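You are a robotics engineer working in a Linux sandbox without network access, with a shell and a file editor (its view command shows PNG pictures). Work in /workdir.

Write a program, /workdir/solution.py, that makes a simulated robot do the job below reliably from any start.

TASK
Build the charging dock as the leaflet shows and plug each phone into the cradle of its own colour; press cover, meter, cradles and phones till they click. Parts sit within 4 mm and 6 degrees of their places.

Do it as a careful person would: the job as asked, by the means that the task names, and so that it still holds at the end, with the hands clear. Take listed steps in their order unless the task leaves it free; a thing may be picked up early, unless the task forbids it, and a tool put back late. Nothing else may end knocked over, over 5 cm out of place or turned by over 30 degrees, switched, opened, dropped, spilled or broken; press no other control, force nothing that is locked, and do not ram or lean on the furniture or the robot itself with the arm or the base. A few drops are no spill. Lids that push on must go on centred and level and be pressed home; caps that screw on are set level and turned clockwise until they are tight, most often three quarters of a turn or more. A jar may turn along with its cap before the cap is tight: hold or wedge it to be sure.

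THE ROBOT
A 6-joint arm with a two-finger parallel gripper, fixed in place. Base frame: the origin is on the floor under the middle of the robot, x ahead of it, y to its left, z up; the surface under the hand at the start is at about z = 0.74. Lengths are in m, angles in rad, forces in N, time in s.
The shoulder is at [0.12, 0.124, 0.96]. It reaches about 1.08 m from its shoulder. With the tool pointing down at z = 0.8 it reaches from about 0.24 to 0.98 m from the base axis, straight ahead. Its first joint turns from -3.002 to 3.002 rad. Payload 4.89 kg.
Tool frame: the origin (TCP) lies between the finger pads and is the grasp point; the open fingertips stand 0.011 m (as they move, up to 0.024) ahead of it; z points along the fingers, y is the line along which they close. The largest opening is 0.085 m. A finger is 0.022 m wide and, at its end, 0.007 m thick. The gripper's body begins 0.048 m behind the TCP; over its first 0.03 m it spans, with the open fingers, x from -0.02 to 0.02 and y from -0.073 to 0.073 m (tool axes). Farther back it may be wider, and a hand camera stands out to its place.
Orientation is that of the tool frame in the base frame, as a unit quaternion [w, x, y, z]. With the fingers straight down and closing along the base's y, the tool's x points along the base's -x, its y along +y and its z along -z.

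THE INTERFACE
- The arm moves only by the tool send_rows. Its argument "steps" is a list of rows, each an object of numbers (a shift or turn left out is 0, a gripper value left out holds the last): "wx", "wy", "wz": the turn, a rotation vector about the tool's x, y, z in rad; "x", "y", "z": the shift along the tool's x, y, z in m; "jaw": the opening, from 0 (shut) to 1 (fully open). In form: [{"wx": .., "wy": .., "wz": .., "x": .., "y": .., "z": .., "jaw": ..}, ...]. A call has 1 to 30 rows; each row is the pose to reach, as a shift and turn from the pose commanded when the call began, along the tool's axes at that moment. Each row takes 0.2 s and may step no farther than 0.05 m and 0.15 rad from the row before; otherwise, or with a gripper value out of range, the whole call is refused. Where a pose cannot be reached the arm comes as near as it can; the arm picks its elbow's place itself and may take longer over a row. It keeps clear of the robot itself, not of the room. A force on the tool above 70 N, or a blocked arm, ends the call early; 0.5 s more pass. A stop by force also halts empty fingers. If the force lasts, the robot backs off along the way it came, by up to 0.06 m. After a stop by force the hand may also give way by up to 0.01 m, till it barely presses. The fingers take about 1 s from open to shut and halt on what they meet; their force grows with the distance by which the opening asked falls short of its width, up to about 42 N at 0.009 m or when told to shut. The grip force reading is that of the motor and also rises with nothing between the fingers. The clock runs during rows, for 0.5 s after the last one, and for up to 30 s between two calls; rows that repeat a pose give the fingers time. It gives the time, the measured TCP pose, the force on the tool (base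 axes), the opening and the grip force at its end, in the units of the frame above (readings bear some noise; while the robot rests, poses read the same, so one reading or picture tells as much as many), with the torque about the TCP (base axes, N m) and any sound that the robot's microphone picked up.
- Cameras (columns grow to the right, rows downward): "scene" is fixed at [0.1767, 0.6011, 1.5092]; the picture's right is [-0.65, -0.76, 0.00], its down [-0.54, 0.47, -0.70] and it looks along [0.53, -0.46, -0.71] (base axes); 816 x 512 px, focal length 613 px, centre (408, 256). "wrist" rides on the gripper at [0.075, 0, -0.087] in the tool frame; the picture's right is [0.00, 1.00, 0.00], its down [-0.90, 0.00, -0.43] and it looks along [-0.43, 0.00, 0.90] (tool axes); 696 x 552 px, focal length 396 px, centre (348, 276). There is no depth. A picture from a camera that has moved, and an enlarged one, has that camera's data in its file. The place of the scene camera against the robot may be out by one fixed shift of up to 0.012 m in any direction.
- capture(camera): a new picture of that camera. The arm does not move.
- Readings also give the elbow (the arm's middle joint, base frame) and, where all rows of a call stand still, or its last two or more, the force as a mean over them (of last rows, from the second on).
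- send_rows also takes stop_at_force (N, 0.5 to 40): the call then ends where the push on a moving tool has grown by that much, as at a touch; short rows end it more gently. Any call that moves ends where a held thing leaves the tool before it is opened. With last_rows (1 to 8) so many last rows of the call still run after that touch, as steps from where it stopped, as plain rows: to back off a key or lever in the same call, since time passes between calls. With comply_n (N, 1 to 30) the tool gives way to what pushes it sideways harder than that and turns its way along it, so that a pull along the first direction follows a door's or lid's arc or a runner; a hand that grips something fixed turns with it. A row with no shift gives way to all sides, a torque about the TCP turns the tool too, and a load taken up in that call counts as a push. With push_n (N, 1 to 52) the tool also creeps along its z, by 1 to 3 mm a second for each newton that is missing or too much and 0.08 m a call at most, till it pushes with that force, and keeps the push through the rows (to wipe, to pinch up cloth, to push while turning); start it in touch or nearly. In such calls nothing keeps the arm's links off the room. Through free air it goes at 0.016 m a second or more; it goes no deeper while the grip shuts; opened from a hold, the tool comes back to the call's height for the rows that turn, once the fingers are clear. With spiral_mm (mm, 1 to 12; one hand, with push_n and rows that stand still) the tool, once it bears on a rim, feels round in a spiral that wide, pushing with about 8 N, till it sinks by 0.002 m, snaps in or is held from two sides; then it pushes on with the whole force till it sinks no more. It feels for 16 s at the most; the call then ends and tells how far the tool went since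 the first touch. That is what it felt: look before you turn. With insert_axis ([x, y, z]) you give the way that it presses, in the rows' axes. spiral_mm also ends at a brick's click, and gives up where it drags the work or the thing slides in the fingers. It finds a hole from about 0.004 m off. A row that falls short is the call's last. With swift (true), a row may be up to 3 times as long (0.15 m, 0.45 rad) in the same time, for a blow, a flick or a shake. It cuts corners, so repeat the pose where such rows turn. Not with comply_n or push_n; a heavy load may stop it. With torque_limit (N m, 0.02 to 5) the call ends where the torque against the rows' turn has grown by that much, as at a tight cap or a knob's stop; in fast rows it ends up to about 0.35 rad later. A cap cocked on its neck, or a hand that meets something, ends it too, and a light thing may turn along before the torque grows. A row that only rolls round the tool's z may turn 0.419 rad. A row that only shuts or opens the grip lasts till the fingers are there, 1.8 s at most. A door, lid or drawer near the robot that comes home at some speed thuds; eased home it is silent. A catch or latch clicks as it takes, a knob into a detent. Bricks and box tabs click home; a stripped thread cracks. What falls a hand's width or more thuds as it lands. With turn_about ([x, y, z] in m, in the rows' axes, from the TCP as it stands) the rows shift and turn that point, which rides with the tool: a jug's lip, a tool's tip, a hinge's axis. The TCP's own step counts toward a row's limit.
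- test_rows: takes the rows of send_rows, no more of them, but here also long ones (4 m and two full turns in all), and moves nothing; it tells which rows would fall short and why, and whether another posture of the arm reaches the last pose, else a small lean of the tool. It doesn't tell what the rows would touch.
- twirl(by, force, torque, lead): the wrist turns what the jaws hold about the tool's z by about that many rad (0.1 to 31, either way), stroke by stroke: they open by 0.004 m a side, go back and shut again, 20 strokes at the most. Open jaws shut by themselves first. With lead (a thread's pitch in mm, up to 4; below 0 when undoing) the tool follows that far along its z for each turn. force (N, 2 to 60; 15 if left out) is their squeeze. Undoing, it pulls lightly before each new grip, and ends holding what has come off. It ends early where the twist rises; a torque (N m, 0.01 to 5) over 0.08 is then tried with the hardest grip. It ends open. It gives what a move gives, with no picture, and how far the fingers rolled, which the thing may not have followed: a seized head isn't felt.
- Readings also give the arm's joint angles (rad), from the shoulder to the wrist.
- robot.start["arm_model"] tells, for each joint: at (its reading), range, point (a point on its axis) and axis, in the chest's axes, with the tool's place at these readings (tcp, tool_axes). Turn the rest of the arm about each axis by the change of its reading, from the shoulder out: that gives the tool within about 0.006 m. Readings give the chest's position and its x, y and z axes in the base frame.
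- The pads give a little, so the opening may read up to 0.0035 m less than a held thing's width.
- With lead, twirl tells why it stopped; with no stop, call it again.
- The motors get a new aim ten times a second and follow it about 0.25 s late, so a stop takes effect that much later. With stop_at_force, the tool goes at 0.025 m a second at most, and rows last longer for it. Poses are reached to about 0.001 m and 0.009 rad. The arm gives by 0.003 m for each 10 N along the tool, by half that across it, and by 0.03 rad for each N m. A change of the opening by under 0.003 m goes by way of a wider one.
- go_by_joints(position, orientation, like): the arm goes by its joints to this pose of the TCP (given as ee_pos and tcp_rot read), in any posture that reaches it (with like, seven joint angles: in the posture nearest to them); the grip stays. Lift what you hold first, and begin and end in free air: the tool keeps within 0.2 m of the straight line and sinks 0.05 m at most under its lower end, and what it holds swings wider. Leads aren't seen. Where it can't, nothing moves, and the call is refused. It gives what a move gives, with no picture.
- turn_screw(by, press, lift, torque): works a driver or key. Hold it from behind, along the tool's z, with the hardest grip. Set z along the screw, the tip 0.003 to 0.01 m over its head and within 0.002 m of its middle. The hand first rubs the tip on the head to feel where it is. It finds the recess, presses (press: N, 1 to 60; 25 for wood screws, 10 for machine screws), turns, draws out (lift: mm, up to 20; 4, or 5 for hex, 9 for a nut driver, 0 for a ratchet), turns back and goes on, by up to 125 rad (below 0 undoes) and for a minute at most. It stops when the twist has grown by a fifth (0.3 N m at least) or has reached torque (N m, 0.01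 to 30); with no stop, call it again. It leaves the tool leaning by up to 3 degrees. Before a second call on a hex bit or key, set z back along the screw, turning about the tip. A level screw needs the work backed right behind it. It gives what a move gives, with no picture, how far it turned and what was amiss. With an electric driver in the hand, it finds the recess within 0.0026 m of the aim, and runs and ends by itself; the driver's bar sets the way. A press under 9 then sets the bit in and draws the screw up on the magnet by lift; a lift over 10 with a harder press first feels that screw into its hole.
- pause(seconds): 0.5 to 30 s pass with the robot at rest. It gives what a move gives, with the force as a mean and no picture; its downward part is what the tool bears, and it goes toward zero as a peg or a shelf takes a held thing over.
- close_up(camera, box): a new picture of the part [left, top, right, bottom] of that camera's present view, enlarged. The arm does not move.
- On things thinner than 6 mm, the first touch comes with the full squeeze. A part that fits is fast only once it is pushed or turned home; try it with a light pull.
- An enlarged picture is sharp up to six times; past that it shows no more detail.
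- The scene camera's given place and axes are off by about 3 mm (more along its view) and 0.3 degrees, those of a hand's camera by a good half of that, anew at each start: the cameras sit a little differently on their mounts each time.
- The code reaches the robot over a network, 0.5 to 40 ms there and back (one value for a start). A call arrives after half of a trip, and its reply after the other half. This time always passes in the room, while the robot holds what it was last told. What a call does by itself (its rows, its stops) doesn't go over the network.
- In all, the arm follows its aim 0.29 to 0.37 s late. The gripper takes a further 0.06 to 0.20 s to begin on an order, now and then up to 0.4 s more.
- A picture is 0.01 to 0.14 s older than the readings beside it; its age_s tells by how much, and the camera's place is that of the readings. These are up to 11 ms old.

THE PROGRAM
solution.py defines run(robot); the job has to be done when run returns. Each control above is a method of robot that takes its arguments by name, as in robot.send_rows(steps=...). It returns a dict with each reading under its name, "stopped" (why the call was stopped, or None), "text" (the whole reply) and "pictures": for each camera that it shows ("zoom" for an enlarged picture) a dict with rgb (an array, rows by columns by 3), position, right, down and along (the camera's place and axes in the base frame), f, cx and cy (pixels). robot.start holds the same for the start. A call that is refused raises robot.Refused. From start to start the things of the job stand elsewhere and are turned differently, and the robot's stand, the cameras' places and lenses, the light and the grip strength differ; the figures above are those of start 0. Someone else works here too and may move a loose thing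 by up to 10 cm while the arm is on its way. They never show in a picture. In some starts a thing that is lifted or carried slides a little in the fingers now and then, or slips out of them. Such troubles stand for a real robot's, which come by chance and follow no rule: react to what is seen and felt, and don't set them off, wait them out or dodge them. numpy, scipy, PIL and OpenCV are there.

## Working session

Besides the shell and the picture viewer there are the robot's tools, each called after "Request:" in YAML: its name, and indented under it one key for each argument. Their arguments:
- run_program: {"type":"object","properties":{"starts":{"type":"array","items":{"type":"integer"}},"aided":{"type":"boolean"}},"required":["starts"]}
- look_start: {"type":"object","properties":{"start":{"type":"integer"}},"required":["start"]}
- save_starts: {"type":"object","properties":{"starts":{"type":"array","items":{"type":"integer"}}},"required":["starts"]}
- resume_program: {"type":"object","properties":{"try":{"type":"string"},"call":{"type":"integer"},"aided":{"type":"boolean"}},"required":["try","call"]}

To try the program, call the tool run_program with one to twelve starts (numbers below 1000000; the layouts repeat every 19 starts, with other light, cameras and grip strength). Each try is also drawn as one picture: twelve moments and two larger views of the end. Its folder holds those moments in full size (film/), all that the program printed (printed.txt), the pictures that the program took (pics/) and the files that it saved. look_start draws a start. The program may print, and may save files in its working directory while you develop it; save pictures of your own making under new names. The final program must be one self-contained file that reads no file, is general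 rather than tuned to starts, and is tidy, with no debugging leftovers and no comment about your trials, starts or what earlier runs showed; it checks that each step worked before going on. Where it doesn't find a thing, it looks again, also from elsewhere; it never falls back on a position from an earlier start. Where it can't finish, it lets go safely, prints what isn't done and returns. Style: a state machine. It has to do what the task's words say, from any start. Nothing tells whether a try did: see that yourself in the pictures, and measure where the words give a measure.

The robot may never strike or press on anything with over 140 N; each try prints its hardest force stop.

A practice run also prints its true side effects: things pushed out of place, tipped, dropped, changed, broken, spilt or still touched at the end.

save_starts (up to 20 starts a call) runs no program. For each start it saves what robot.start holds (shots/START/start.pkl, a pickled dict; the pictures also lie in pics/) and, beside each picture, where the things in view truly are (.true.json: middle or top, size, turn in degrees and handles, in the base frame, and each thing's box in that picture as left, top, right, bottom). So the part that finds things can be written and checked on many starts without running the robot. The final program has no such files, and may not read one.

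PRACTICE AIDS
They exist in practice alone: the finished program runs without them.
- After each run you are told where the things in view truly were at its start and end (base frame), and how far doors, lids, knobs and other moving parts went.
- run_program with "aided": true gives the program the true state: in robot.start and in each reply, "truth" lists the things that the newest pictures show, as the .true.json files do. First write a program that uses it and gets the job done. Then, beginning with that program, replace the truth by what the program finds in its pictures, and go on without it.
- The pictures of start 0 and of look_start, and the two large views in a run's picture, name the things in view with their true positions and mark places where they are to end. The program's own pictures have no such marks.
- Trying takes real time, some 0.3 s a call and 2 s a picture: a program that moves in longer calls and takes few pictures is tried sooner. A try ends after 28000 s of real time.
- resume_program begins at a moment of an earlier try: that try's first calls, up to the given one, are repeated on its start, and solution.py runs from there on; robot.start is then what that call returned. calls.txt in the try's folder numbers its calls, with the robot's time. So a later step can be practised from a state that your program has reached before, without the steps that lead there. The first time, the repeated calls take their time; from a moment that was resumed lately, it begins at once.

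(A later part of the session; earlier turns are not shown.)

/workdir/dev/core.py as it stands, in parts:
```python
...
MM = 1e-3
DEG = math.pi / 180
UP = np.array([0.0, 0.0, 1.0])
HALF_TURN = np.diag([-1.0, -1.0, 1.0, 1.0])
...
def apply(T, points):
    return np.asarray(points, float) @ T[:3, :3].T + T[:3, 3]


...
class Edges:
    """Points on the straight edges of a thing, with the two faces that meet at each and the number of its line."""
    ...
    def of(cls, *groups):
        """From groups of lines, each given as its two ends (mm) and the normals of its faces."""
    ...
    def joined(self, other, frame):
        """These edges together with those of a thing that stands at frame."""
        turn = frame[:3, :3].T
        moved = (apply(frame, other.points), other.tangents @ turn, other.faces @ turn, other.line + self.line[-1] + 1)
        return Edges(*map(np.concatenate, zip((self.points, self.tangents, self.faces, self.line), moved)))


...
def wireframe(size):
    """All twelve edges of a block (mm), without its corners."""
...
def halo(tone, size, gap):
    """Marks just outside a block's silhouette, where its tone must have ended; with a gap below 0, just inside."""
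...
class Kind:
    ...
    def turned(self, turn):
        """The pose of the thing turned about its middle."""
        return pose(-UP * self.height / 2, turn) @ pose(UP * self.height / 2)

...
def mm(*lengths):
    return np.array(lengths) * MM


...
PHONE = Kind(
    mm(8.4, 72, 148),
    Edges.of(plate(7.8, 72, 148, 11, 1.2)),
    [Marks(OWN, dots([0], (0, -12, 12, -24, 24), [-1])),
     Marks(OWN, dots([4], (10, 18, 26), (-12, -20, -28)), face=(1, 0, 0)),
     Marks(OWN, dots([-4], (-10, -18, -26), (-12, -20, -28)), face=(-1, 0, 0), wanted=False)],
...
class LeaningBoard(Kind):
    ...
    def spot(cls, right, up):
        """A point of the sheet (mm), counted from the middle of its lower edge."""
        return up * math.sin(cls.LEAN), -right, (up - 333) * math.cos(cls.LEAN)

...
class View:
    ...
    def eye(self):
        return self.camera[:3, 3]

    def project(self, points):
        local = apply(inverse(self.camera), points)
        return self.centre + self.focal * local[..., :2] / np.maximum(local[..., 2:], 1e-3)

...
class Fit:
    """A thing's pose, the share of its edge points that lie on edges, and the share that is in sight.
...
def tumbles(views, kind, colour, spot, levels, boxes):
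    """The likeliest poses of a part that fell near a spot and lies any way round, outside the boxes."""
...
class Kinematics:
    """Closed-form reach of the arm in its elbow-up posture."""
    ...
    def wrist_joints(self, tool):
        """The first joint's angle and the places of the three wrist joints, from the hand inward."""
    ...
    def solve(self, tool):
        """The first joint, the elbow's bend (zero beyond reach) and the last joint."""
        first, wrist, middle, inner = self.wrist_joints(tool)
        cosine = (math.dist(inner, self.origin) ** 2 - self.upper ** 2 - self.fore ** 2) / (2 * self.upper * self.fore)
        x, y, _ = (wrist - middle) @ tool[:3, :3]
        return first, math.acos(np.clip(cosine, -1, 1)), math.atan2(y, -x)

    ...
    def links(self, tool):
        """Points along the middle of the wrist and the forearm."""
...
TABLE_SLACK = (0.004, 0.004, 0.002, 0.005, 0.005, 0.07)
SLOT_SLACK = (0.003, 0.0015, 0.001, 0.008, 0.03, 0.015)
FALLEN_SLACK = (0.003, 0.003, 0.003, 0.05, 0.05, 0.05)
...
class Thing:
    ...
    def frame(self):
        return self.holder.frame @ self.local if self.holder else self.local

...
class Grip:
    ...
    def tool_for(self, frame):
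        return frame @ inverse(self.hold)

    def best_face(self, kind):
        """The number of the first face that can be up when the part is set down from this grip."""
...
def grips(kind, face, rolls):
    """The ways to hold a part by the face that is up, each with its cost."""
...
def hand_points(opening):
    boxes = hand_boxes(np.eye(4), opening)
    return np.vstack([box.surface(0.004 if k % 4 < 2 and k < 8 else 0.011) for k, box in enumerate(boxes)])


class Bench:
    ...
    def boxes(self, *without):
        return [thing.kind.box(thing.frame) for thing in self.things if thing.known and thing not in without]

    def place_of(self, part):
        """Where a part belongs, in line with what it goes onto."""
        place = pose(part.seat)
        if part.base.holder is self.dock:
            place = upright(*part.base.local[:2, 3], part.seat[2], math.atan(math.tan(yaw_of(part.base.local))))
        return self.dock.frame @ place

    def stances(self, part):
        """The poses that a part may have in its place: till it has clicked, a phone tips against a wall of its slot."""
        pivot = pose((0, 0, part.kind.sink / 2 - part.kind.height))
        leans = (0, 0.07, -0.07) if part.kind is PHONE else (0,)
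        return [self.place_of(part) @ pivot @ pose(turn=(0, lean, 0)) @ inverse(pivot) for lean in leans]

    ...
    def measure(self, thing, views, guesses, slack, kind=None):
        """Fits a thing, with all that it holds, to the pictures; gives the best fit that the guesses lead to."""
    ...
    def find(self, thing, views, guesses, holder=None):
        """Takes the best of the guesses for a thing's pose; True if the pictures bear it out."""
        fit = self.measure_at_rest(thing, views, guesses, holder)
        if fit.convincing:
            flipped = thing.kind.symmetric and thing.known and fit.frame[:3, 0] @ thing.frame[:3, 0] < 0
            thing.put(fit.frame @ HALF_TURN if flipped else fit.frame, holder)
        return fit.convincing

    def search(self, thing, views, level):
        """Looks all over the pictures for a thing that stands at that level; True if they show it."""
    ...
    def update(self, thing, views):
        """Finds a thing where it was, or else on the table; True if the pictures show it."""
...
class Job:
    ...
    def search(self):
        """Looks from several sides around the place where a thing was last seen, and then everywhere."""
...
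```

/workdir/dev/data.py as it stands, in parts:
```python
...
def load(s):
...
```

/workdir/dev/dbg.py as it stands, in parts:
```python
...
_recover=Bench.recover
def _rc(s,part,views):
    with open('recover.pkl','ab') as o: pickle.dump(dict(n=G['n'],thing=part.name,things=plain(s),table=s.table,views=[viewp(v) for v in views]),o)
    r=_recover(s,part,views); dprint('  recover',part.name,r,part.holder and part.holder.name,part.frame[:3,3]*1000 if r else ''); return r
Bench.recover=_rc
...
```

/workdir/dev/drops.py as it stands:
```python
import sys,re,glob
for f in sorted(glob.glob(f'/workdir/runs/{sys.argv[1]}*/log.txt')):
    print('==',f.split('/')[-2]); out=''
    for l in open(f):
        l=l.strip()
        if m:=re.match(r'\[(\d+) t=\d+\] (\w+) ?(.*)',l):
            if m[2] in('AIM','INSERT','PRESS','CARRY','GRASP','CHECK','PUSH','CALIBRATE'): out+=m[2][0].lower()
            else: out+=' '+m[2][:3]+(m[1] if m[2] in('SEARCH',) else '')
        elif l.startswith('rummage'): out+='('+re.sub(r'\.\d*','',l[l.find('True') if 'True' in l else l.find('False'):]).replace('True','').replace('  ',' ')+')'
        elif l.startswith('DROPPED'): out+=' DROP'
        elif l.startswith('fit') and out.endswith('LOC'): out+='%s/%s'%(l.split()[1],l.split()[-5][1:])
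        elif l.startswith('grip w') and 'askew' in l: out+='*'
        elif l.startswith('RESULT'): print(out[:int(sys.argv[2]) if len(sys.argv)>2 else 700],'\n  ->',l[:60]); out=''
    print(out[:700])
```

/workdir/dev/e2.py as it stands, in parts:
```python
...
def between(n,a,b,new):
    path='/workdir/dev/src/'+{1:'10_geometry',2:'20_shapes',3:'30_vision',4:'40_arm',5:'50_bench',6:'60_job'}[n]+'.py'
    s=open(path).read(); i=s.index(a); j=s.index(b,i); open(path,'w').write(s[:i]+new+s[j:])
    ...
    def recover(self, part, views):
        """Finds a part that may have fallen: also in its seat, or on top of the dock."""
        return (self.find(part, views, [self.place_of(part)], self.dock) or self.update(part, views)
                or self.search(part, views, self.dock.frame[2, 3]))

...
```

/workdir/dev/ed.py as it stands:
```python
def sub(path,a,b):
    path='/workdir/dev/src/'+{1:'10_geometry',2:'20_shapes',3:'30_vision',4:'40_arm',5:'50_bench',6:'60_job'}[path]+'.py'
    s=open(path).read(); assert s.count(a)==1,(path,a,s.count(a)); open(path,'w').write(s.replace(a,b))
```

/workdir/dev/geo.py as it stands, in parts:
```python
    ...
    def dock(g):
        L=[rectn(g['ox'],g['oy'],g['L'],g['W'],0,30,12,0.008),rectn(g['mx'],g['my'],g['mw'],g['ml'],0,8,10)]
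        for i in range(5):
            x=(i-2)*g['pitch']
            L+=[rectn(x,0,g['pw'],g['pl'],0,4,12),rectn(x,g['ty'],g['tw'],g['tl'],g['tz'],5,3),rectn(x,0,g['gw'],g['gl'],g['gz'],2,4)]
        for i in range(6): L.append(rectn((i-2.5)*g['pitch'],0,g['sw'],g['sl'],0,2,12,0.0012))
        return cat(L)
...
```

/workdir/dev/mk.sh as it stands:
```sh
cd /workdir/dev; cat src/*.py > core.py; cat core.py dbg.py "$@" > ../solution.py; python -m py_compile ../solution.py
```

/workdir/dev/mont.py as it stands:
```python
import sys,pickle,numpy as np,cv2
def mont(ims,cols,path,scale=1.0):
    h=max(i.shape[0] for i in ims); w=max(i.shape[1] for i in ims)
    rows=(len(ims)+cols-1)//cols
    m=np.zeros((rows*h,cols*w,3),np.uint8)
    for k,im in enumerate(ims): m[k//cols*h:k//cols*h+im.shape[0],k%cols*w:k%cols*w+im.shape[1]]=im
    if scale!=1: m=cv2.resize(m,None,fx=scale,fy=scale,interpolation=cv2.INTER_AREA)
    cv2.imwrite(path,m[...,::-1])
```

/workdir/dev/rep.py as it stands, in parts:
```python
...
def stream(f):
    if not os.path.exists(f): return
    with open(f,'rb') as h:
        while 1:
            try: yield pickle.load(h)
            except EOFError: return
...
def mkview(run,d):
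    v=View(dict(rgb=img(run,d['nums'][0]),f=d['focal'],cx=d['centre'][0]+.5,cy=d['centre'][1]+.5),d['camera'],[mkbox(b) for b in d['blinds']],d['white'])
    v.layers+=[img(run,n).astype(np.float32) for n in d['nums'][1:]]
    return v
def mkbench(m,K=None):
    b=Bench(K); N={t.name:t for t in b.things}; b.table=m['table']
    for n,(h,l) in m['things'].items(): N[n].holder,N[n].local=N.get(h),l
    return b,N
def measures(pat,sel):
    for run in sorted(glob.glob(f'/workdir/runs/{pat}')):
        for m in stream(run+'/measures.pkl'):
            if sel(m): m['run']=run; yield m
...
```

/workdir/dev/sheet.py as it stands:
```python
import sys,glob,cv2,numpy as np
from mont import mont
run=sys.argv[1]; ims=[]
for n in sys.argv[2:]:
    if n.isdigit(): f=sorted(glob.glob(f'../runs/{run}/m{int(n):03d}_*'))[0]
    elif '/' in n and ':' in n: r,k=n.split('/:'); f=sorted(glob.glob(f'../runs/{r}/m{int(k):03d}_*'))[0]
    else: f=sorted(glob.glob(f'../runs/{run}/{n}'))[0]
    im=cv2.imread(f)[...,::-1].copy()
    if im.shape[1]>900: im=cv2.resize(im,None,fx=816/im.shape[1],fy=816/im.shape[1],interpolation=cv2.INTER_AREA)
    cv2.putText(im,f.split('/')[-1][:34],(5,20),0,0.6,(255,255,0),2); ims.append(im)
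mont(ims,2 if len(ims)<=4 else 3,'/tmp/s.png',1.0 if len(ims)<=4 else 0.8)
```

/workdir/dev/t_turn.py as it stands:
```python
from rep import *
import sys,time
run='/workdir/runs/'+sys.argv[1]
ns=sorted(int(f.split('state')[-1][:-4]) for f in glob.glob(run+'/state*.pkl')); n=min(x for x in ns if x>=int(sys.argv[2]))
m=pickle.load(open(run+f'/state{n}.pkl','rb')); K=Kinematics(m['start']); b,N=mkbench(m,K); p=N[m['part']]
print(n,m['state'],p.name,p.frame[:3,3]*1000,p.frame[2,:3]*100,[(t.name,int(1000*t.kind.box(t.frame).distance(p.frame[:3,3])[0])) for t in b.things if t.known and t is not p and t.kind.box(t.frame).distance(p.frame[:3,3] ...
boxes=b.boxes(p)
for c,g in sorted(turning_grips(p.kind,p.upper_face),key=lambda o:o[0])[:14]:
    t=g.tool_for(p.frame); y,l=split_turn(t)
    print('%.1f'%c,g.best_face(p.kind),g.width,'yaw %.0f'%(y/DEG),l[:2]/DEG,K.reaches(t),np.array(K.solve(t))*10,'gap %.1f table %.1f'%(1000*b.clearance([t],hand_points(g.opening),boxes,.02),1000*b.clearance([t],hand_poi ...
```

```bash
cd /workdir/dev; cat > t_map.py <<'EOF'
from rep import *
import re
out,st=pickle.load(open('../runs/029_start93/map.pkl','rb')); K=Kinematics(st)
def info(T):
    first,wrist,middle,inner=K.wrist_joints(T); ac=np.array([-math.sin(first),math.cos(first),0]); ra=np.cross(ac,UP)
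    L=K.links(T); H=apply(T,hand_points(0.03)); d=np.linalg.norm(H[:,None]-L[None,20:],axis=2).min()
    return 'r %.2f z(out,side) %.2f %.2f elbow %.2f last %.2f gap %.0f lowest %.0f'%(np.hypot(*T[:2,3]),T[:3,2]@ra,T[:3,2]@ac,*K.solve(T)[1:],d*1000,L[:,2].min()*1000)
for poses,t in out:
    if 'short' in t:
        k=int(re.search(r'row (\d+)',t)[1]); print(k,len(poses),re.search(r'\(row \d+: ([^;]*)',t)[1][:30],info(poses[k-1]))
EOF
python t_map.py; grep -h "out of reach" ../runs/028_start93/log.txt | cut -c1-12,52-170 | awk 'NR<=3'; sed -n '962,965p' ../runs/028_start93/calls.txt | cut -c1-300;  grep -n -B3 -m1 "joint 4" ../runs/028*/log.txt | cut -c1-200
```

```text
12 19 joint 6 at its end (1 is at th r 0.51 z(out,side) 0.00 0.00 elbow 2.26 last 2.66 gap 125 lowest 1066
11 16 joint 6 at its end (1 is at th r 0.82 z(out,side) 0.00 0.00 elbow 1.19 last 2.74 gap 123 lowest 1143
11 18 joint 6 at its end (1 is at th r 0.48 z(out,side) 0.00 0.00 elbow 2.35 last 2.52 gap 129 lowest 1052
12 22 joint 6 at its end (1 is at th r 0.49 z(out,side) 0.00 0.00 elbow 2.29 last 2.90 gap 121 lowest 1087
11 17 joint 6 at its end (1 is at th r 0.70 z(out,side) 0.00 0.00 elbow 1.70 last 2.63 gap 126 lowest 1082
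11 18 joint 6 at its end (1 is at th r 0.50 z(out,side) 0.00 0.00 elbow 2.18 last 2.64 gap 126 lowest 1161
11 21 joint 6 at its end (1 is at th r 0.64 z(out,side) 0.00 0.00 elbow 1.86 last 2.85 gap 122 lowest 1098
11 21 joint 6 at its end (1 is at th r 0.54 z(out,side) 0.00 0.00 elbow 2.20 last 2.91 gap 121 lowest 1059
11 17 joint 6 at its end (1 is at th r 0.49 z(out,side) 0.00 0.00 elbow 2.25 last 2.46 gap 131 lowest 1117
11 21 joint 6 at its end (1 is at th r 0.79 z(out,side) 0.00 0.00 elbow 1.38 last 2.77 gap 123 lowest 1074
19 19 the arm would meet the robot's r 0.38 z(out,side) 0.34 -0.72 elbow 2.70 last -2.24 gap 75 lowest 866
11 21 joint 6 at its end (1 is at th r 0.51 z(out,side) 0.00 0.00 elbow 2.27 last 2.71 gap 124 lowest 1066
11 18 joint 6 at its end (1 is at th r 0.45 z(out,side) 0.00 0.00 elbow 2.35 last 2.53 gap 129 lowest 1122
11 21 joint 6 at its end (1 is at th r 0.56 z(out,side) 0.00 0.00 elbow 2.03 last 2.68 gap 125 lowest 1158
  >> 131 ["orm can: row 10 (row 10: the arm can't take that pose from this posture; short by 0.005 m and 0.035 rad)"]
  >> 132 ["orm can: row 4 (row 4: the arm can't take that pose from this posture; short by 0.021 m and 0.087 rad)"]
  >> 133 ["orm can: row 4 (row 4: the arm can't take that pose from this posture; short by 0.036 m and 0.087 rad)"]
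962 1721.6 s send_rows
963 1722.5 s send_rows
964 1723.5 s send_rows
965 1724.4 s send_rows
../runs/028_start87/log.txt-484-  REFUSED row 4 steps farther than a row can; nothing moved
../runs/028_start87/log.txt-485-  REFUSED row 4 steps farther than a row can; nothing moved
../runs/028_start87/log.txt-486-  REFUSED row 4 steps farther than a row can; nothing moved
../runs/028_start87/log.txt:487:  >> 434 ['out of reach, approached as far as the arm can: row 30 (row 30: joint 4 at its end (1 is at the shoulder); short by 0.034 m and 0.0 rad)']
```

```bash
cd /workdir/dev; cat > e8.py <<'EOF'
from ed import sub
from e2 import between
between(2,'''        size = self.size / MM
''','def mm(*lengths)','''        on_top = (np.abs(self.edges.points[:, :2]) < self.size[:2] / 2 - 2 * MM).all(1)
        features = Edges(*(values[on_top] for values in vars(self.edges).values()))
        return replace(self, edges=Edges.of(wireframe(self.size / MM)).joined(features, np.eye(4)),
                       marks=[halo(self.tone, self.size / MM, -2)], least_merit=0.35)


''')
sub(4,'angle = math.hypot(swing, np.linalg.norm(lean_b - lean_a))','angle = abs(swing) + np.linalg.norm(lean_b - lean_a)')
between(5,'    def best_face(self, kind):','def grips(kind','''    def best_face(self, kind, gap=0.0):
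        """The number of the first face that can be up when the part is set down, the hand so far over the table."""
        for number, face in enumerate(kind.faces):
            tool = self.tool_for(face.rest)
            steady = face.size[:2].min() > 0.01 and tool[2, 2] < -STEEPEST
            if steady and apply(tool, hand_points(self.width))[:, 2].min() > gap:
                return number
        return None


''')
sub(5,'HOVER = 52 * MM\n','HOVER = 52 * MM\nSTEEPEST = math.cos(60 * DEG)\n')
sub(5,'''    depth = min(face.size[2] - MM, 18 * MM) if toppled else kind.grip_depth
    pitches = np.arange(-8, 7) * 0.13 if toppled else np.arange(-5, 5) * 0.13
''','''    depth = min(0.7 * face.size[2], 18 * MM) if toppled else kind.grip_depth
    pitches = (-0.65, -0.3, 0, 0.3, 0.92) if toppled else np.arange(-5, 5) * 0.13
''')
sub(5,'if grip.hold[2, 2] < -0.45:','if grip.hold[2, 2] < -STEEPEST:')
sub(5,'grip.best_face(kind))','grip.best_face(kind, 2.5 * MM))')
sub(5,'least = min(least, hand[:, 2].min() - self.table)','least = min(least, hand[:, 2].min() - self.table, links[:, 2].min() - 0.06 - self.table)')
between(5,'        if thing.fallen and not holder:','    def find(self','''        if holder or not thing.fallen:
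            return self.measure(thing, views, guesses, SLOT_SLACK if holder else TABLE_SLACK)
        # Only the features of its top tell which way round it lies; where they don't show, the first guess stands.
        kind = thing.kind.all_round
        turns = [kind.turned(turn) for turn in (np.zeros(3), *math.pi * np.eye(3))][:2 if kind.symmetric else 4]
        fits = [self.measure(thing, views, [guess @ turn], FALLEN_SLACK, kind) for guess in guesses for turn in turns]
        return max(fits, default=Fit(np.eye(4)),
                   key=lambda fit: fit.seen * (2 * fit.support - 1) + fit.merit / 2 + 0.05 * (fit is fits[0]))

''')
between(5,'    def recover(self, part','    def take_stock','''    def recover(self, part, views, spot):
        """Finds a part that was last seen at a spot and stands upright: in its seat, in its rack or on the table."""
        near_seat = math.dist(spot[:2], self.place_of(part)[:2, 3]) < 0.06
        if near_seat and self.find(part, views, self.stances(part), self.dock):
            return True
        if part.holder:
            self.update(part.holder, views)
        return (part.holder or not part.fallen) and self.update(part, views)

    def rummage(self, part, views, spot):
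        """Finds a part that fell near a spot, however it lies."""
        levels = self.table, self.dock.frame[2, 3]
        return self.find(part, views, tumbles(views, part.kind, part.colour, spot, levels, self.boxes(part)))

''')
sub(6,'''        seek, views = bench.update if thing is bench.dock else bench.recover, []
''','''        seek, views = bench.update if thing is bench.dock else partial(bench.recover, spot=spot), []
''')
sub(6,'''[expected, expected @ HALF_TURN] if part.kind is PHONE else''','''[expected, expected @ HALF_TURN] if part.kind is PHONE and part.holder else''')
EOF
python e8.py; sed -i 's/^def _rc(s,part,views):/def _rc(s,part,views,spot):/; s/r=_recover(s,part,views);/r=_recover(s,part,views,spot);/' dbg.py; sh mk.sh exp11.py; grep -c REFUSED ../runs/02[0-6]*/log.txt | grep -v ":0"; cat > t_var.py <<'EOF'
from rep import *
for m in measures('028*',lambda m:m.get('allround')):
    b,N=mkbench(m); p=N[m['thing']]; p.fallen=True; views=[mkview(m['run'],d) for d in m['views']]; kind=p.kind.all_round
    if int(m['name'][1:4]) in (4,5,6,7,8,9,22,23,24,25,26) and '87' in m['run']: continue
    turns=[kind.turned(t) for t in (np.zeros(3),*math.pi*np.eye(3))][:2 if kind.symmetric else 4]
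    fs=[b.measure(p,views,[m['guess']@t],FALLEN_SLACK,kind) for t in turns]
    print(m['run'][-2:],m['name'][:4],p.name[:6],m['guess'][2,:3].round().astype(int),' | '.join('s%.2f m%.2f ev %.2f'%(f.support,f.merit,f.seen*(2*f.support-1)+f.merit/2) for f in fs))
run='/workdir/runs/028_start93'
m=[m for m in stream(run+'/recover.pkl') if m['thing']=='cover'][1]; b,N=mkbench(m); views=[mkview(run,d) for d in m['views']]
f=b.measure(N['cover'],views,b.stances(N['cover']),SLOT_SLACK); print(f.support,f.seen,f.merit,[v.project(f.frame[:3,3]) for v in views])
EOF
OMP_NUM_THREADS=1 python t_var.py
```

```text
87 m002 power  [1 0 0] s0.94 m0.80 ev 0.82 | s0.94 m0.80 ev 0.82 | s0.94 m0.80 ev 0.82 | s0.94 m0.80 ev 0.82
87 m003 power  [0 1 0] s1.00 m0.99 ev 1.14 | s1.00 m0.99 ev 0.99 | s1.00 m0.99 ev 0.99 | s0.77 m0.76 ev 0.73
87 m011 meter [ 0  0 -1] s0.82 m0.82 ev 0.70 | s0.55 m0.54 ev 0.33 | s0.55 m0.54 ev 0.33 | s0.82 m0.82 ev 0.70
87 m012 meter [0 1 0] s1.00 m0.99 ev 0.92 | s1.00 m0.99 ev 0.92 | s1.00 m0.99 ev 0.92 | s1.00 m0.99 ev 0.92
87 m013 meter [0 1 0] s0.72 m0.71 ev 0.65 | s1.00 m0.99 ev 0.94 | s1.00 m0.99 ev 0.94 | s0.91 m0.90 ev 1.00
87 m015 purple [-1  0  0] s0.90 m0.52 ev 0.59 | s0.90 m0.52 ev 0.59
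87 m016 purple [-1  0  0] s0.92 m0.53 ev 0.61 | s0.92 m0.53 ev 0.61
87 m017 purple [-1  0  0] s1.00 m0.72 ev 0.77 | s0.99 m0.71 ev 0.75
87 m019 blue c [-1  0  0] s0.87 m0.56 ev 0.57 | s0.87 m0.56 ev 0.57
87 m020 blue c [ 0 -1  0] s0.94 m0.93 ev 1.04 | s0.96 m0.95 ev 0.84
87 m021 blue c [ 0 -1  0] s0.87 m0.86 ev 0.92 | s0.99 m0.98 ev 0.87
87 m028 green  [1 0 0] s0.94 m0.61 ev 0.66 | s0.94 m0.61 ev 0.66
87 m029 green  [0 1 0] s0.60 m0.59 ev 0.42 | s0.99 m0.98 ev 0.87
87 m030 green  [0 0 1] s0.53 m0.38 ev 0.23 | s0.86 m0.61 ev 0.59
87 m042 green  [0 0 1] s0.56 m0.47 ev 0.31 | s0.97 m0.81 ev 0.75
87 m055 yellow [1 0 0] s0.86 m0.73 ev 0.66 | s0.86 m0.73 ev 0.66
87 m056 yellow [0 1 0] s0.62 m0.62 ev 0.47 | s1.00 m0.99 ev 0.89
87 m057 yellow [0 0 1] s0.57 m0.41 ev 0.29 | s0.91 m0.65 ev 0.65
87 m070 red cr [-1  0  0] s0.98 m0.72 ev 0.75 | s0.98 m0.71 ev 0.75
87 m071 red cr [0 1 0] s0.58 m0.58 ev 0.40 | s0.93 m0.92 ev 0.80
87 m072 red cr [0 0 1] s0.54 m0.39 ev 0.25 | s0.91 m0.65 ev 0.65
87 m084 red cr [0 0 1] s0.46 m0.40 ev 0.14 | s0.78 m0.68 ev 0.55
87 m085 red cr [0 0 1] s0.54 m0.39 ev 0.25 | s0.90 m0.64 ev 0.64
93 m002 power  [0 0 1] s0.98 m0.95 ev 1.10 | s0.96 m0.92 ev 0.91 | s0.96 m0.92 ev 0.91 | s0.73 m0.71 ev 0.65
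93 m021 purple [1 0 0] s0.93 m0.79 ev 0.75 | s0.93 m0.79 ev 0.75
93 m022 purple [0 1 0] s0.77 m0.76 ev 0.61 | s0.80 m0.79 ev 0.57
93 m023 purple [0 0 1] s0.54 m0.39 ev 0.24 | s0.92 m0.66 ev 0.66
93 m035 purple [0 0 1] s0.56 m0.47 ev 0.32 | s0.98 m0.82 ev 0.75
93 m054 blue c [1 0 0] s0.94 m0.68 ev 0.70 | s0.94 m0.68 ev 0.70
93 m055 blue c [0 1 0] s0.60 m0.60 ev 0.43 | s1.00 m0.99 ev 0.89
93 m056 blue c [0 1 0] s0.60 m0.60 ev 0.43 | s1.00 m0.99 ev 0.89
93 m057 blue c [0 0 1] s0.52 m0.37 ev 0.22 | s0.88 m0.63 ev 0.62
93 m070 green  [1 0 0] s0.99 m0.71 ev 0.75 | s1.00 m0.72 ev 0.77
93 m071 green  [ 0 -1  0] s0.86 m0.85 ev 0.90 | s1.00 m0.99 ev 0.89
93 m072 green  [0 0 1] s0.95 m0.68 ev 0.93 | s0.90 m0.64 ev 0.64
93 m079 yellow [1 0 0] s0.90 m0.76 ev 0.71 | s0.90 m0.76 ev 0.71
93 m080 yellow [0 1 0] s0.61 m0.60 ev 0.45 | s1.00 m0.99 ev 0.89
93 m081 yellow [0 0 1] s0.57 m0.42 ev 0.31 | s0.93 m0.69 ev 0.68
93 m093 yellow [0 0 1] s0.48 m0.47 ev 0.21 | s0.89 m0.88 ev 0.68
93 m094 yellow [0 0 1] s0.56 m0.55 ev 0.35 | s0.90 m0.89 ev 0.76
93 m107 red cr [-1  0  0] s0.90 m0.87 ev 0.76 | s0.90 m0.87 ev 0.76
1.0 0.03225806451612903 0.8 [array([ 405.6, -282.1]), array([744.5,  40.2])]
```

```bash
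cd /workdir/dev; cat ../runs/02[3-6]*/log.txt | grep " fit m" | awk '{n=$4; if($5!="[" && $5 !~ /^\[/) n=($4=="divider")?$4:$5; if($(NF-4)>0.45){ if(!(n in mn)||$NF<mn[n]) mn[n]=$NF}} END{for(k in mn) print k,mn[k]}'; python - <<'EOF'
from ed import sub
sub(5,'fit.convincing = fit.merit > kind.least_merit','fit.convincing = fit.merit > kind.least_merit and fit.seen * len(views) > 0.12')
sub(2,'least_merit=0.35)','least_merit=0.42)')
EOF
sh mk.sh exp11.py
```

```text
divider 0.36
cradle 0.61
phone 0.36
meter 0.61
dock 0.05
module 0.59
cover 0.71
```

Request:
run_program:
  starts: [93,87]
  aided: true

```text
start 93: the program ran to its end; ended at 1045 s after 532 calls; force stops 0; side effects: none; picture: runs/030_start93/film.png
truly, at the start (base frame, m): dock base middle [0.445, 0.062, 0.752], turned 178.0 degrees; power module middle [0.642, 0.013, 0.756], turned 0.0 degrees; divider middle [0.514, -0.11, 0.787], turned -12.0 degrees; divider middle [0.548, -0.117, 0.787], turned -12.0 degrees; divider middle [0.58, -0.124, 0.787], turned -12.0 degrees; divider middle [0.611, -0.131, 0.787], turned -12.0 degrees; divider middle [0.639, -0.137, 0.787], turned -12.0 degrees; divider middle [0.671, -0.144, 0.787], turned -12.0 degrees; module cover middle [0.725, 0.045, 0.756], turned -84.0 degrees; current meter middle [0.736, -0.045, 0.75], turned -151.0 degrees; red cradle middle [0.519, 0.378, 0.756], turned -2.0 degrees; red mended phone middle [0.632, 0.496, 0.822], turned 179.0 degrees; yellow cradle middle [0.746, 0.367, 0.756], turned -154.0 degrees; yellow mended phone middle [0.712, 0.494, 0.822], turned 179.0 degrees; green cradle middle [0.664, 0.186, 0.756], turned -103.0 degrees; green mended phone middle [0.552, 0.498, 0.822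], turned 179.0 degrees
truly, at the end (base frame, m): dock base middle [0.444, 0.063, 0.752], turned 178.0 degrees; divider middle [0.514, -0.11, 0.787], turned -12.0 degrees; divider middle [0.548, -0.117, 0.787], turned -12.0 degrees; divider middle [0.58, -0.124, 0.787], turned -12.0 degrees; divider middle [0.611, -0.131, 0.787], turned -12.0 degrees; divider middle [0.639, -0.137, 0.787], turned -12.0 degrees; divider middle [0.671, -0.144, 0.787], turned -12.0 degrees; module cover middle [0.326, 0.068, 0.776], turned 177.0 degrees; current meter middle [0.326, 0.068, 0.792], turned 178.0 degrees; red cradle middle [0.563, 0.058, 0.772], turned 178.0 degrees; red mended phone middle [0.632, 0.496, 0.822], turned 179.0 degrees; yellow cradle middle [0.521, 0.06, 0.772], turned -2.0 degrees; yellow mended phone middle [0.712, 0.494, 0.822], turned 179.0 degrees; green cradle middle [0.479, 0.062, 0.771], turned 177.0 degrees; green mended phone middle [0.552, 0.498, 0.822], turned 179.0 degrees; blue cradle middle [0.437, 0.063, 0.771], turned 178.0 degrees
Not done: divider 1, divider 2, divider 3, divider 4, divider 5, divider 6, purple phone, blue phone, green phone, yellow phone, red phone

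start 87: the program ran to its end; ended at 1112 s after 596 calls; force stops 0; side effects: none; picture: runs/030_start87/film.png
truly, at the start (base frame, m): dock base middle [0.569, 0.177, 0.752], turned 82.0 degrees; power module middle [0.819, 0.011, 0.756], turned 84.0 degrees; divider middle [0.477, -0.151, 0.785], turned 16.0 degrees; divider middle [0.511, -0.141, 0.786], turned 16.0 degrees; divider middle [0.542, -0.133, 0.786], turned 16.0 degrees; divider middle [0.57, -0.125, 0.786], turned 16.0 degrees; divider middle [0.6, -0.116, 0.787], turned 16.0 degrees; divider middle [0.631, -0.108, 0.787], turned 16.0 degrees; module cover middle [0.732, -0.037, 0.756], turned 75.0 degrees; current meter middle [0.561, -0.28, 0.748], turned 8.0 degrees; red cradle middle [0.804, 0.21, 0.756], turned -153.0 degrees; red mended phone middle [0.625, 0.438, 0.821], turned -177.0 degrees; yellow cradle middle [0.691, 0.156, 0.756], turned -161.0 degrees; yellow mended phone middle [0.705, 0.442, 0.822], turned -177.0 degrees; green cradle middle [0.816, 0.106, 0.756], turned -26.0 degrees; green mended phone middle [0.545, 0.433, 0.821], turned -177.0 degrees
truly, at the end (base frame, m): dock base middle [0.568, 0.177, 0.752], turned 83.0 degrees; divider middle [0.477, -0.151, 0.785], turned 16.0 degrees; divider middle [0.511, -0.141, 0.786], turned 16.0 degrees; divider middle [0.542, -0.133, 0.786], turned 16.0 degrees; divider middle [0.57, -0.125, 0.786], turned 16.0 degrees; divider middle [0.6, -0.116, 0.787], turned 16.0 degrees; divider middle [0.631, -0.108, 0.787], turned 16.0 degrees; module cover middle [0.583, 0.294, 0.777], turned 82.0 degrees; current meter middle [0.706, 0.015, 0.764], turned -53.0 degrees; red cradle middle [0.552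, 0.059, 0.771], turned 83.0 degrees; red mended phone middle [0.625, 0.438, 0.821], turned -177.0 degrees; yellow cradle middle [0.557, 0.101, 0.771], turned 82.0 degrees; yellow mended phone middle [0.705, 0.442, 0.822], turned -177.0 degrees; green cradle middle [0.563, 0.143, 0.771], turned 82.0 degrees; green mended phone middle [0.545, 0.433, 0.821], turned -177.0 degrees; blue cradle middle [0.568, 0.184, 0.771], turned -97.0 degrees
Not done: meter, divider 1, divider 2, divider 3, divider 4, divider 5, divider 6, purple phone, blue phone, green phone, yellow phone, red phone
```

```bash
cd /workdir/dev; python drops.py 030 420; grep -h "out of reach\|leant\|REFUSED" ../runs/030*/log.txt | sed 's/.*row [0-9]*: //; s/;.*//' | cut -c1-100 | sort | uniq -c
```

```text
== 030_start87
 SURc LOCm001/.99g DROP SEA29( [660 43 762] [100 1 -0]) LOCm002/.67*g PAR LOCm006/.78gc ALIaipc 
  -> RESULT power module done {'LOCATE': 3, 'SEARCH': 1, 'PARK': 
 LOCm015/.92g DROP SEA84( [717 2 755] [ 2 -2 99]) LOCm016/.38gc ALIaipc 
  -> RESULT cover done {'LOCATE': 2, 'SEARCH': 1, 'ALIGN': 1}
 LOCm025/.89g DROP SEA128( [ 565 -224 748] [ -6 -4 -99]) LOCm026/.95*g PAR LOCm030/.93*g PAR LOCm034/.91*g PAR LOCm038/.91*g PAR LOCm042/.99*g PAR LOCm046/.99*g PAR LOCm050/.99*g PAR LOCm054/.99*g 
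  -> RESULT meter FAILED {'LOCATE': 9, 'SEARCH': 1, 'PARK': 8}
 LOCm058/.85g DROP SEA229( [507 -7 751] [100 -1 1]) LOCm059/.80*g PAR LOCm061/.60* LOCm063/.82*g PAR LOCm065/.52gc ALIaipc 
  -> RESULT purple cradle done {'LOCATE': 5, 'SEARCH': 1, 'PARK':
 LOCm072/.97g DROP SEA296( [707 334 753] [99 -0 3]) LOCm073/.73*g PAR LOCm075/.99*g PAR LOCm077/.99*g PAR LOCm079/.99*g PAR LOCm081/.99*g PAR LOCm083/.99*g PAR LOCm085/.80*g PAR LOCm087/.92gc ALIaipc 
  -> RESULT blue cradle done {'LOCATE': 9, 'SEARCH': 1, 'PARK': 7
 LOCm094/.98g DROP SEA410( [751 119 753 ] [-99 1 3]) LOCm095/.81*g PAR LOCm097/.61* LOCm099/.86*g PAR LOCm101/.79gc ALIaipc 
  -> RESULT green cradle done {'LOCATE': 5, 'SEARCH': 1, 'PARK': 
 LOCm108/.99 LOCm109/.99g DROP SEA480( [694 143 753] [100 -0 2]) LOCm110/.95*g PAR LOCm112/.86*g PAR LOCm114/.67gc ALIaipc 
  -> RESULT yellow cradle done {'LOCATE': 5, 'SEARCH': 1, 'PARK':
 LOCm121/.99g DROP SEA542( [763 122 754] [99 4 7]) LOCm122/.79*g PAR LOCm124/.89*g PAR LOCm126/.82gc ALIaipc 
  -> RESULT red cradle done {'LOCATE': 4, 'SEARCH': 1, 'PARK': 2,
 FIN
== 030_start93
 SURc LOCm001/.99g DROP SEA30( [580 80 777] [ 0 0 100 ]) LOCm002/.96g LOCm006/.10 SEA50( [562 192 755] [ 0 1 -100 ]) LOCm010/.79*g PAR LOCm014/.86*g PAR LOCm018/.76gc ALIaipc 
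  -> RESULT power module done {'LOCATE': 6, 'SEARCH': 2, 'PARK': 
 LOCm027/.98g DROP SEA113( [629 291 755] [ 0 0 100 ]) LOCm028/.55gc ALIaipc 
  -> RESULT cover done {'LOCATE': 2, 'SEARCH': 1, 'ALIGN': 1}
 LOCm037/.96g DROP SEA158( [709 133 749] [ -2 -1 100 ]) LOCm038/.50gc ALIaicpc 
  -> RESULT meter done {'LOCATE': 2, 'SEARCH': 1, 'ALIGN': 1}
 LOCm049/.91g DROP SEA204( [467 214 750] [100 0 1]) LOCm050/.97*g PAR LOCm052/.98*g PAR LOCm054/.68gc ALIaipc 
  -> RESULT purple cradle done {'LOCATE': 4, 'SEARCH': 1, 'PARK':
 LOCm061/.85g DROP SEA268( [383 442 750] [-100 -0 -2]) LOCm062/.98*g PAR LOCm064/.60* LOCm066/.90*g PAR LOCm068/.64gc SEA309( [388 217 753] [ -1 0 100 ]) LOCm070/.69gc ALIaipc 
  -> RESULT blue cradle done {'LOCATE': 6, 'SEARCH': 2, 'PARK': 2
 LOCm077/.99g DROP SEA350( [588 317 752] [-99 -0 -6]) LOCm078/.91*g PAR LOCm080/.97*g PAR LOCm082/.46gc ALIaipc 
  -> RESULT green cradle done {'LOCATE': 4, 'SEARCH': 1, 'PARK': 
 LOCm089/.99g DROP SEA412( [641 270 753] [100 0 0]) LOCm090/.99*g PAR LOCm092/.60* LOCm094/.85*g PAR LOCm096/.93gc ALIaipc 
  -> RESULT yellow cradle done {'LOCATE': 5, 'SEARCH': 1, 'PARK':
 LOCm103/.99g DROP SEA478( [572 259 752] [100 -0 2 ]) LOCm104/.95*g PAR LOCm106/.99*g PAR LOCm108/.69gc ALIaipc 
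  -> RESULT red cradle done {'LOCATE': 4, 'SEARCH': 1, 'PARK': 2,
 FIN
      1 the arm would meet the robot's body
```

```bash
cd /workdir/dev; grep -h "grip w.*askew" ../runs/030_start87/log.txt | cut -c1-100 | sed -n '2,9p;13,19p'; grep -A12 "m002" ../runs/030_start93/log.txt | grep -v "fit m" | cut -c1-140; grep -n "LOCATE meter" ../runs/030_start87/log.txt | sed -n '5p;8p'; sed -i 's/^for c,g in sorted(turning_grips(p.kind,p.upper_face),key=lambda o:o\[0\])\[:14\]:/for c,g in sorted(turning_grips(p.kind,p.upper_face),key=lambda o:o[0])[:10]:/' t_turn.py; python t_turn.py 030_start87 200
```

```text
  grip w 30 yaw 37 roll 0.07 pitch -0.68 at [ 566.9 -222.4 739.4] up [ -6.3 -3. -99.8] askew
  grip w 16 yaw -52 roll 0.00 pitch -0.01 at [701. 5.3 760.3] up [ 0.8 100. -0.2] askew
  grip w 16 yaw -53 roll -0.00 pitch -0.01 at [703.4 9.2 760.3] up [ 0.7 100. 0.2] askew
  grip w 16 yaw -53 roll 0.00 pitch -0.01 at [701.8 7.3 760.7] up [ 0.8 100. -0.3] askew
  grip w 16 yaw -53 roll 0.00 pitch -0.01 at [700.4 8.4 759.5] up [ 0.6 100. -0.4] askew
  grip w 16 yaw -52 roll 0.00 pitch -0.00 at [700.3 9.1 759. ] up [ 0.4 100. -0.1] askew
  grip w 16 yaw -53 roll -0.00 pitch -0.00 at [701. 11.3 758.7] up [ 0.2 100. 0.1] askew
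  grip w 16 yaw -53 roll -0.00 pitch -0.00 at [702.4 8.6 759.7] up [ 0.5 100. 0. ] askew
  grip w 28 yaw 42 roll 0.04 pitch -0.64 at [696.5 343.6 753.4] up [99.9 -0.7 3.7] askew
  grip w 22 yaw 43 roll -0.00 pitch -0.00 at [736.5 316.4 783.3] up [ 0.2 -100. 0.4] askew
  grip w 22 yaw 43 roll 0.00 pitch -0.00 at [737.2 316.3 783.5] up [ -0.1 -100. 0.4] askew
  grip w 22 yaw 44 roll -0.00 pitch -0.00 at [736.3 314.5 783.3] up [ 0. -100. 0.4] askew
  grip w 22 yaw 44 roll -0.00 pitch -0.00 at [735.6 317.1 783.3] up [ 0. -100. 0.2] askew
  grip w 22 yaw 44 roll -0.00 pitch -0.00 at [736.4 316.6 783.5] up [ 0.1 -100. 0.4] askew
  grip w 22 yaw -136 roll 0.00 pitch -0.65 at [734.7 315.9 781.3] up [ 0.4 -100. 0.1] askew
  grip w 40 yaw 15 roll -0.01 pitch -0.01 at [581.2 80.7 790.9] up [ 1.3 0.7 100. ] 
[44 t=128] GRASP 
  grip 40.1 F 22.4 [ 0. -0.2 0.1]
[48 t=133] LOCATE power module
  grip w 40 yaw 15 roll -0.01 pitch -0.01 at [581.2 80.7 790.9] up [ 1.3 0.7 100. ] 
166:[170 t=345] LOCATE meter
205:[200 t=386] LOCATE meter
200 LOCATE meter [700.3   6.5 762.7] [  0. 100.   0.] [('divider rack', 92), ('dock', 95), ('green cradle', 111), ('yellow cradle', 106), ('divider 6', 108)]
10.0 2 0.015999999999999997 yaw -52 [-0.  0.] True [-1.9 17.1  7.2] gap 20.0 table 20.0
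10.0 2 0.015999999999999997 yaw 128 [ 0. -0.] True [ -1.9  17.1 -24.2] gap 20.0 table 20.0
10.1 2 0.015999999999999997 yaw -52 [-0.  0.] True [-2.  17.   7.2] gap 20.0 table 20.0
10.1 2 0.015999999999999997 yaw -52 [-0.  0.] True [-1.9 17.1  7.3] gap 20.0 table 20.0
10.1 2 0.015999999999999997 yaw 128 [ 0. -0.] True [ -1.9  17.1 -24.2] gap 20.0 table 20.0
10.1 2 0.015999999999999997 yaw 128 [ 0. -0.] True [ -2.   17.  -24.2] gap 20.0 table 20.0
10.2 2 0.03 yaw 38 [0. 0.] True [-1.9 17.1 -8.5] gap 20.0 table 20.0
10.2 2 0.03 yaw -142 [-0. -0.] True [-1.9 17.1 22.9] gap 20.0 table 20.0
10.2 2 0.015999999999999997 yaw -52 [-0.  0.] True [-2.  16.9  7.1] gap 20.0 table 20.0
10.2 2 0.015999999999999997 yaw -52 [-0.  0.] True [-1.8 17.2  7.3] gap 20.0 table 20.0
```

```bash
cd /workdir/dev; grep -h "fit m01[6-9]" ../runs/030_start87/log.txt | cut -c1-120;  grep -h "fit m0\(2[89]\|3[089]\|4[01]\|8[23]\)" ../runs/030_start93/log.txt | cut -c1-120; python sheet.py 030_start93 28 38 82 030_start87/:16
```

```text
  fit m016 d= cover [-0.5 0.7 -0.1 25.9 23. -2.1] merit 0.38 sup 0.87 seen 0.72
  fit m017 d= cover [ -0.6 0.9 0.8 -29.1 8.7 -6.2] merit 0.34 sup 0.61 seen 0.39
  fit m018 d= cover [ 1.4 -1.5 3.2 25.6 8.8 -5.1] merit 0.32 sup 0.71 seen 0.39
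  fit m019 d= cover [ 0.5 -0.7 0.1 -20.8 -22. -2.7] merit 0.31 sup 0.71 seen 0.72
  fit m028 d= cover [-0.1 0.2 -0.4 1.8 10.1 -0.4] merit 0.55 sup 0.94 seen 0.72
  fit m029 d= cover [ 0.1 -1.2 1.5 -43.9 5.8 5.1] merit 0.60 sup 0.83 seen 0.39
  fit m030 d= cover [-0.2 1.2 1.6 43.6 -5.8 5.6] merit 0.57 sup 0.80 seen 0.39
  fit m038 d= meter [-1.9 0.6 -3.9 11.6 -5.8 0.5] merit 0.50 sup 0.84 seen 0.71
  fit m039 d= meter [-1.4 -0.7 3.3 -1.9 42.3 -1.7] merit 0.52 sup 0.87 seen 0.48
  fit m040 d= meter [ 1.4 0.7 3.3 2. -42.3 -1.7] merit 0.52 sup 0.87 seen 0.48
  fit m041 d= meter [ 2. -0.7 -3.2 -5.4 34.6 2.5] merit 0.38 sup 0.65 seen 0.71
  fit m082 d= green cradle [ 1.6 2.1 1.3 7.8 19.2 12.8] merit 0.46 sup 0.80 seen 0.66
  fit m083 d= green cradle [ 1.9 -7.9 -1.1 0.4 12.4 -13.5] merit 0.65 sup 0.91 seen 0.40
```

View /tmp/s.png

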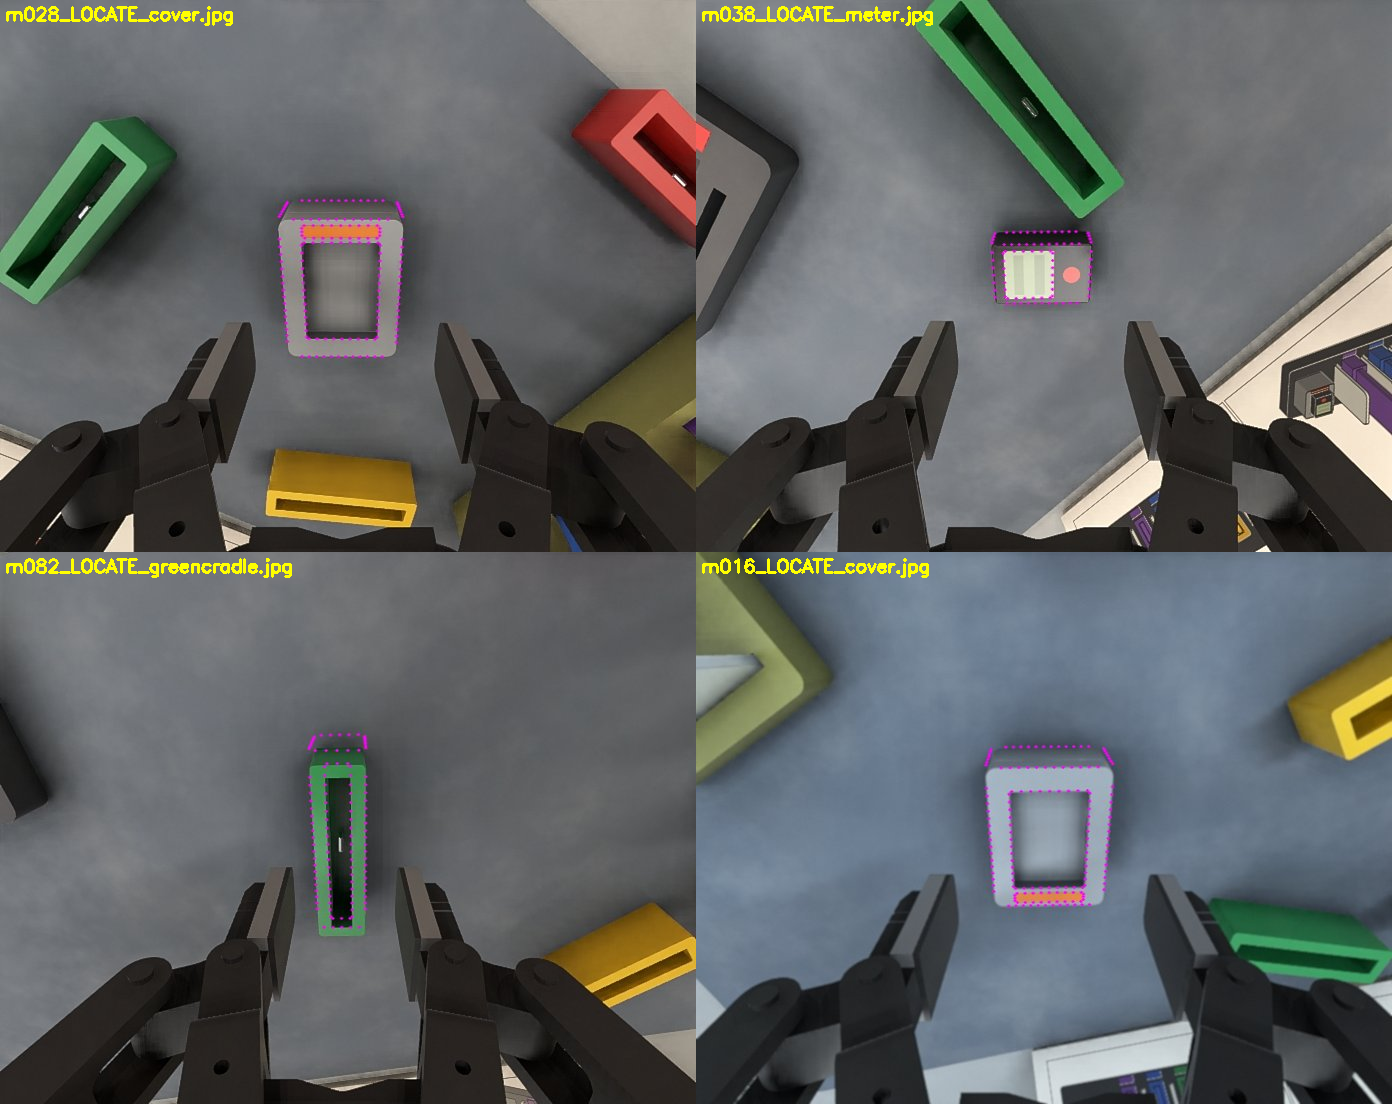

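```bash
cd /workdir/dev; python - <<'EOF'
from ed import sub
sub(5,'FALLEN_SLACK = (0.003, 0.003, 0.003, 0.05, 0.05, 0.05)','FALLEN_SLACK = (0.005, 0.005, 0.005, 0.05, 0.05, 0.05)')
sub(5,'depth = min(0.7 * face.size[2], 18 * MM) if','depth = 0.7 * min(face.size[2], kind.height, 26 * MM) if')
sub(5,'''            awkward = np.linalg.norm(spots - part.frame[:3, 3], axis=1) + 4 * abs(np.hypot(*spots.T[:2]) - 0.6)
            order = np.argsort(0.05 * awkward - np.minimum(room, 0.1))
''','''            way = np.linalg.norm(spots[:, :2] - part.frame[:2, 3], axis=1)
            order = np.argsort(0.05 * way + 0.2 * abs(np.hypot(*spots.T[:2]) - 0.6) - np.minimum(room, 0.1))
            order = order[(room[order] > 0.01) & (way[order] > 0.04)][:20]
''')
sub(5,'itertools.product(order[room[order] > 0.01][:20], (0, 1, -1, 2, -2, 3, -3, 4))','itertools.product(order, (1, -1, 0, 2, -2, 3, -3, 4))')
EOF
echo "WANT=('power module','cover','meter','purple cradle','blue cradle','divider 1','divider 2','divider 3','purple phone','blue phone'); KEEP=('power module','cover','purple cradle','blue cradle')" > want.py; sh mk.sh want.py exp11.py
```

```text
(no output)
```

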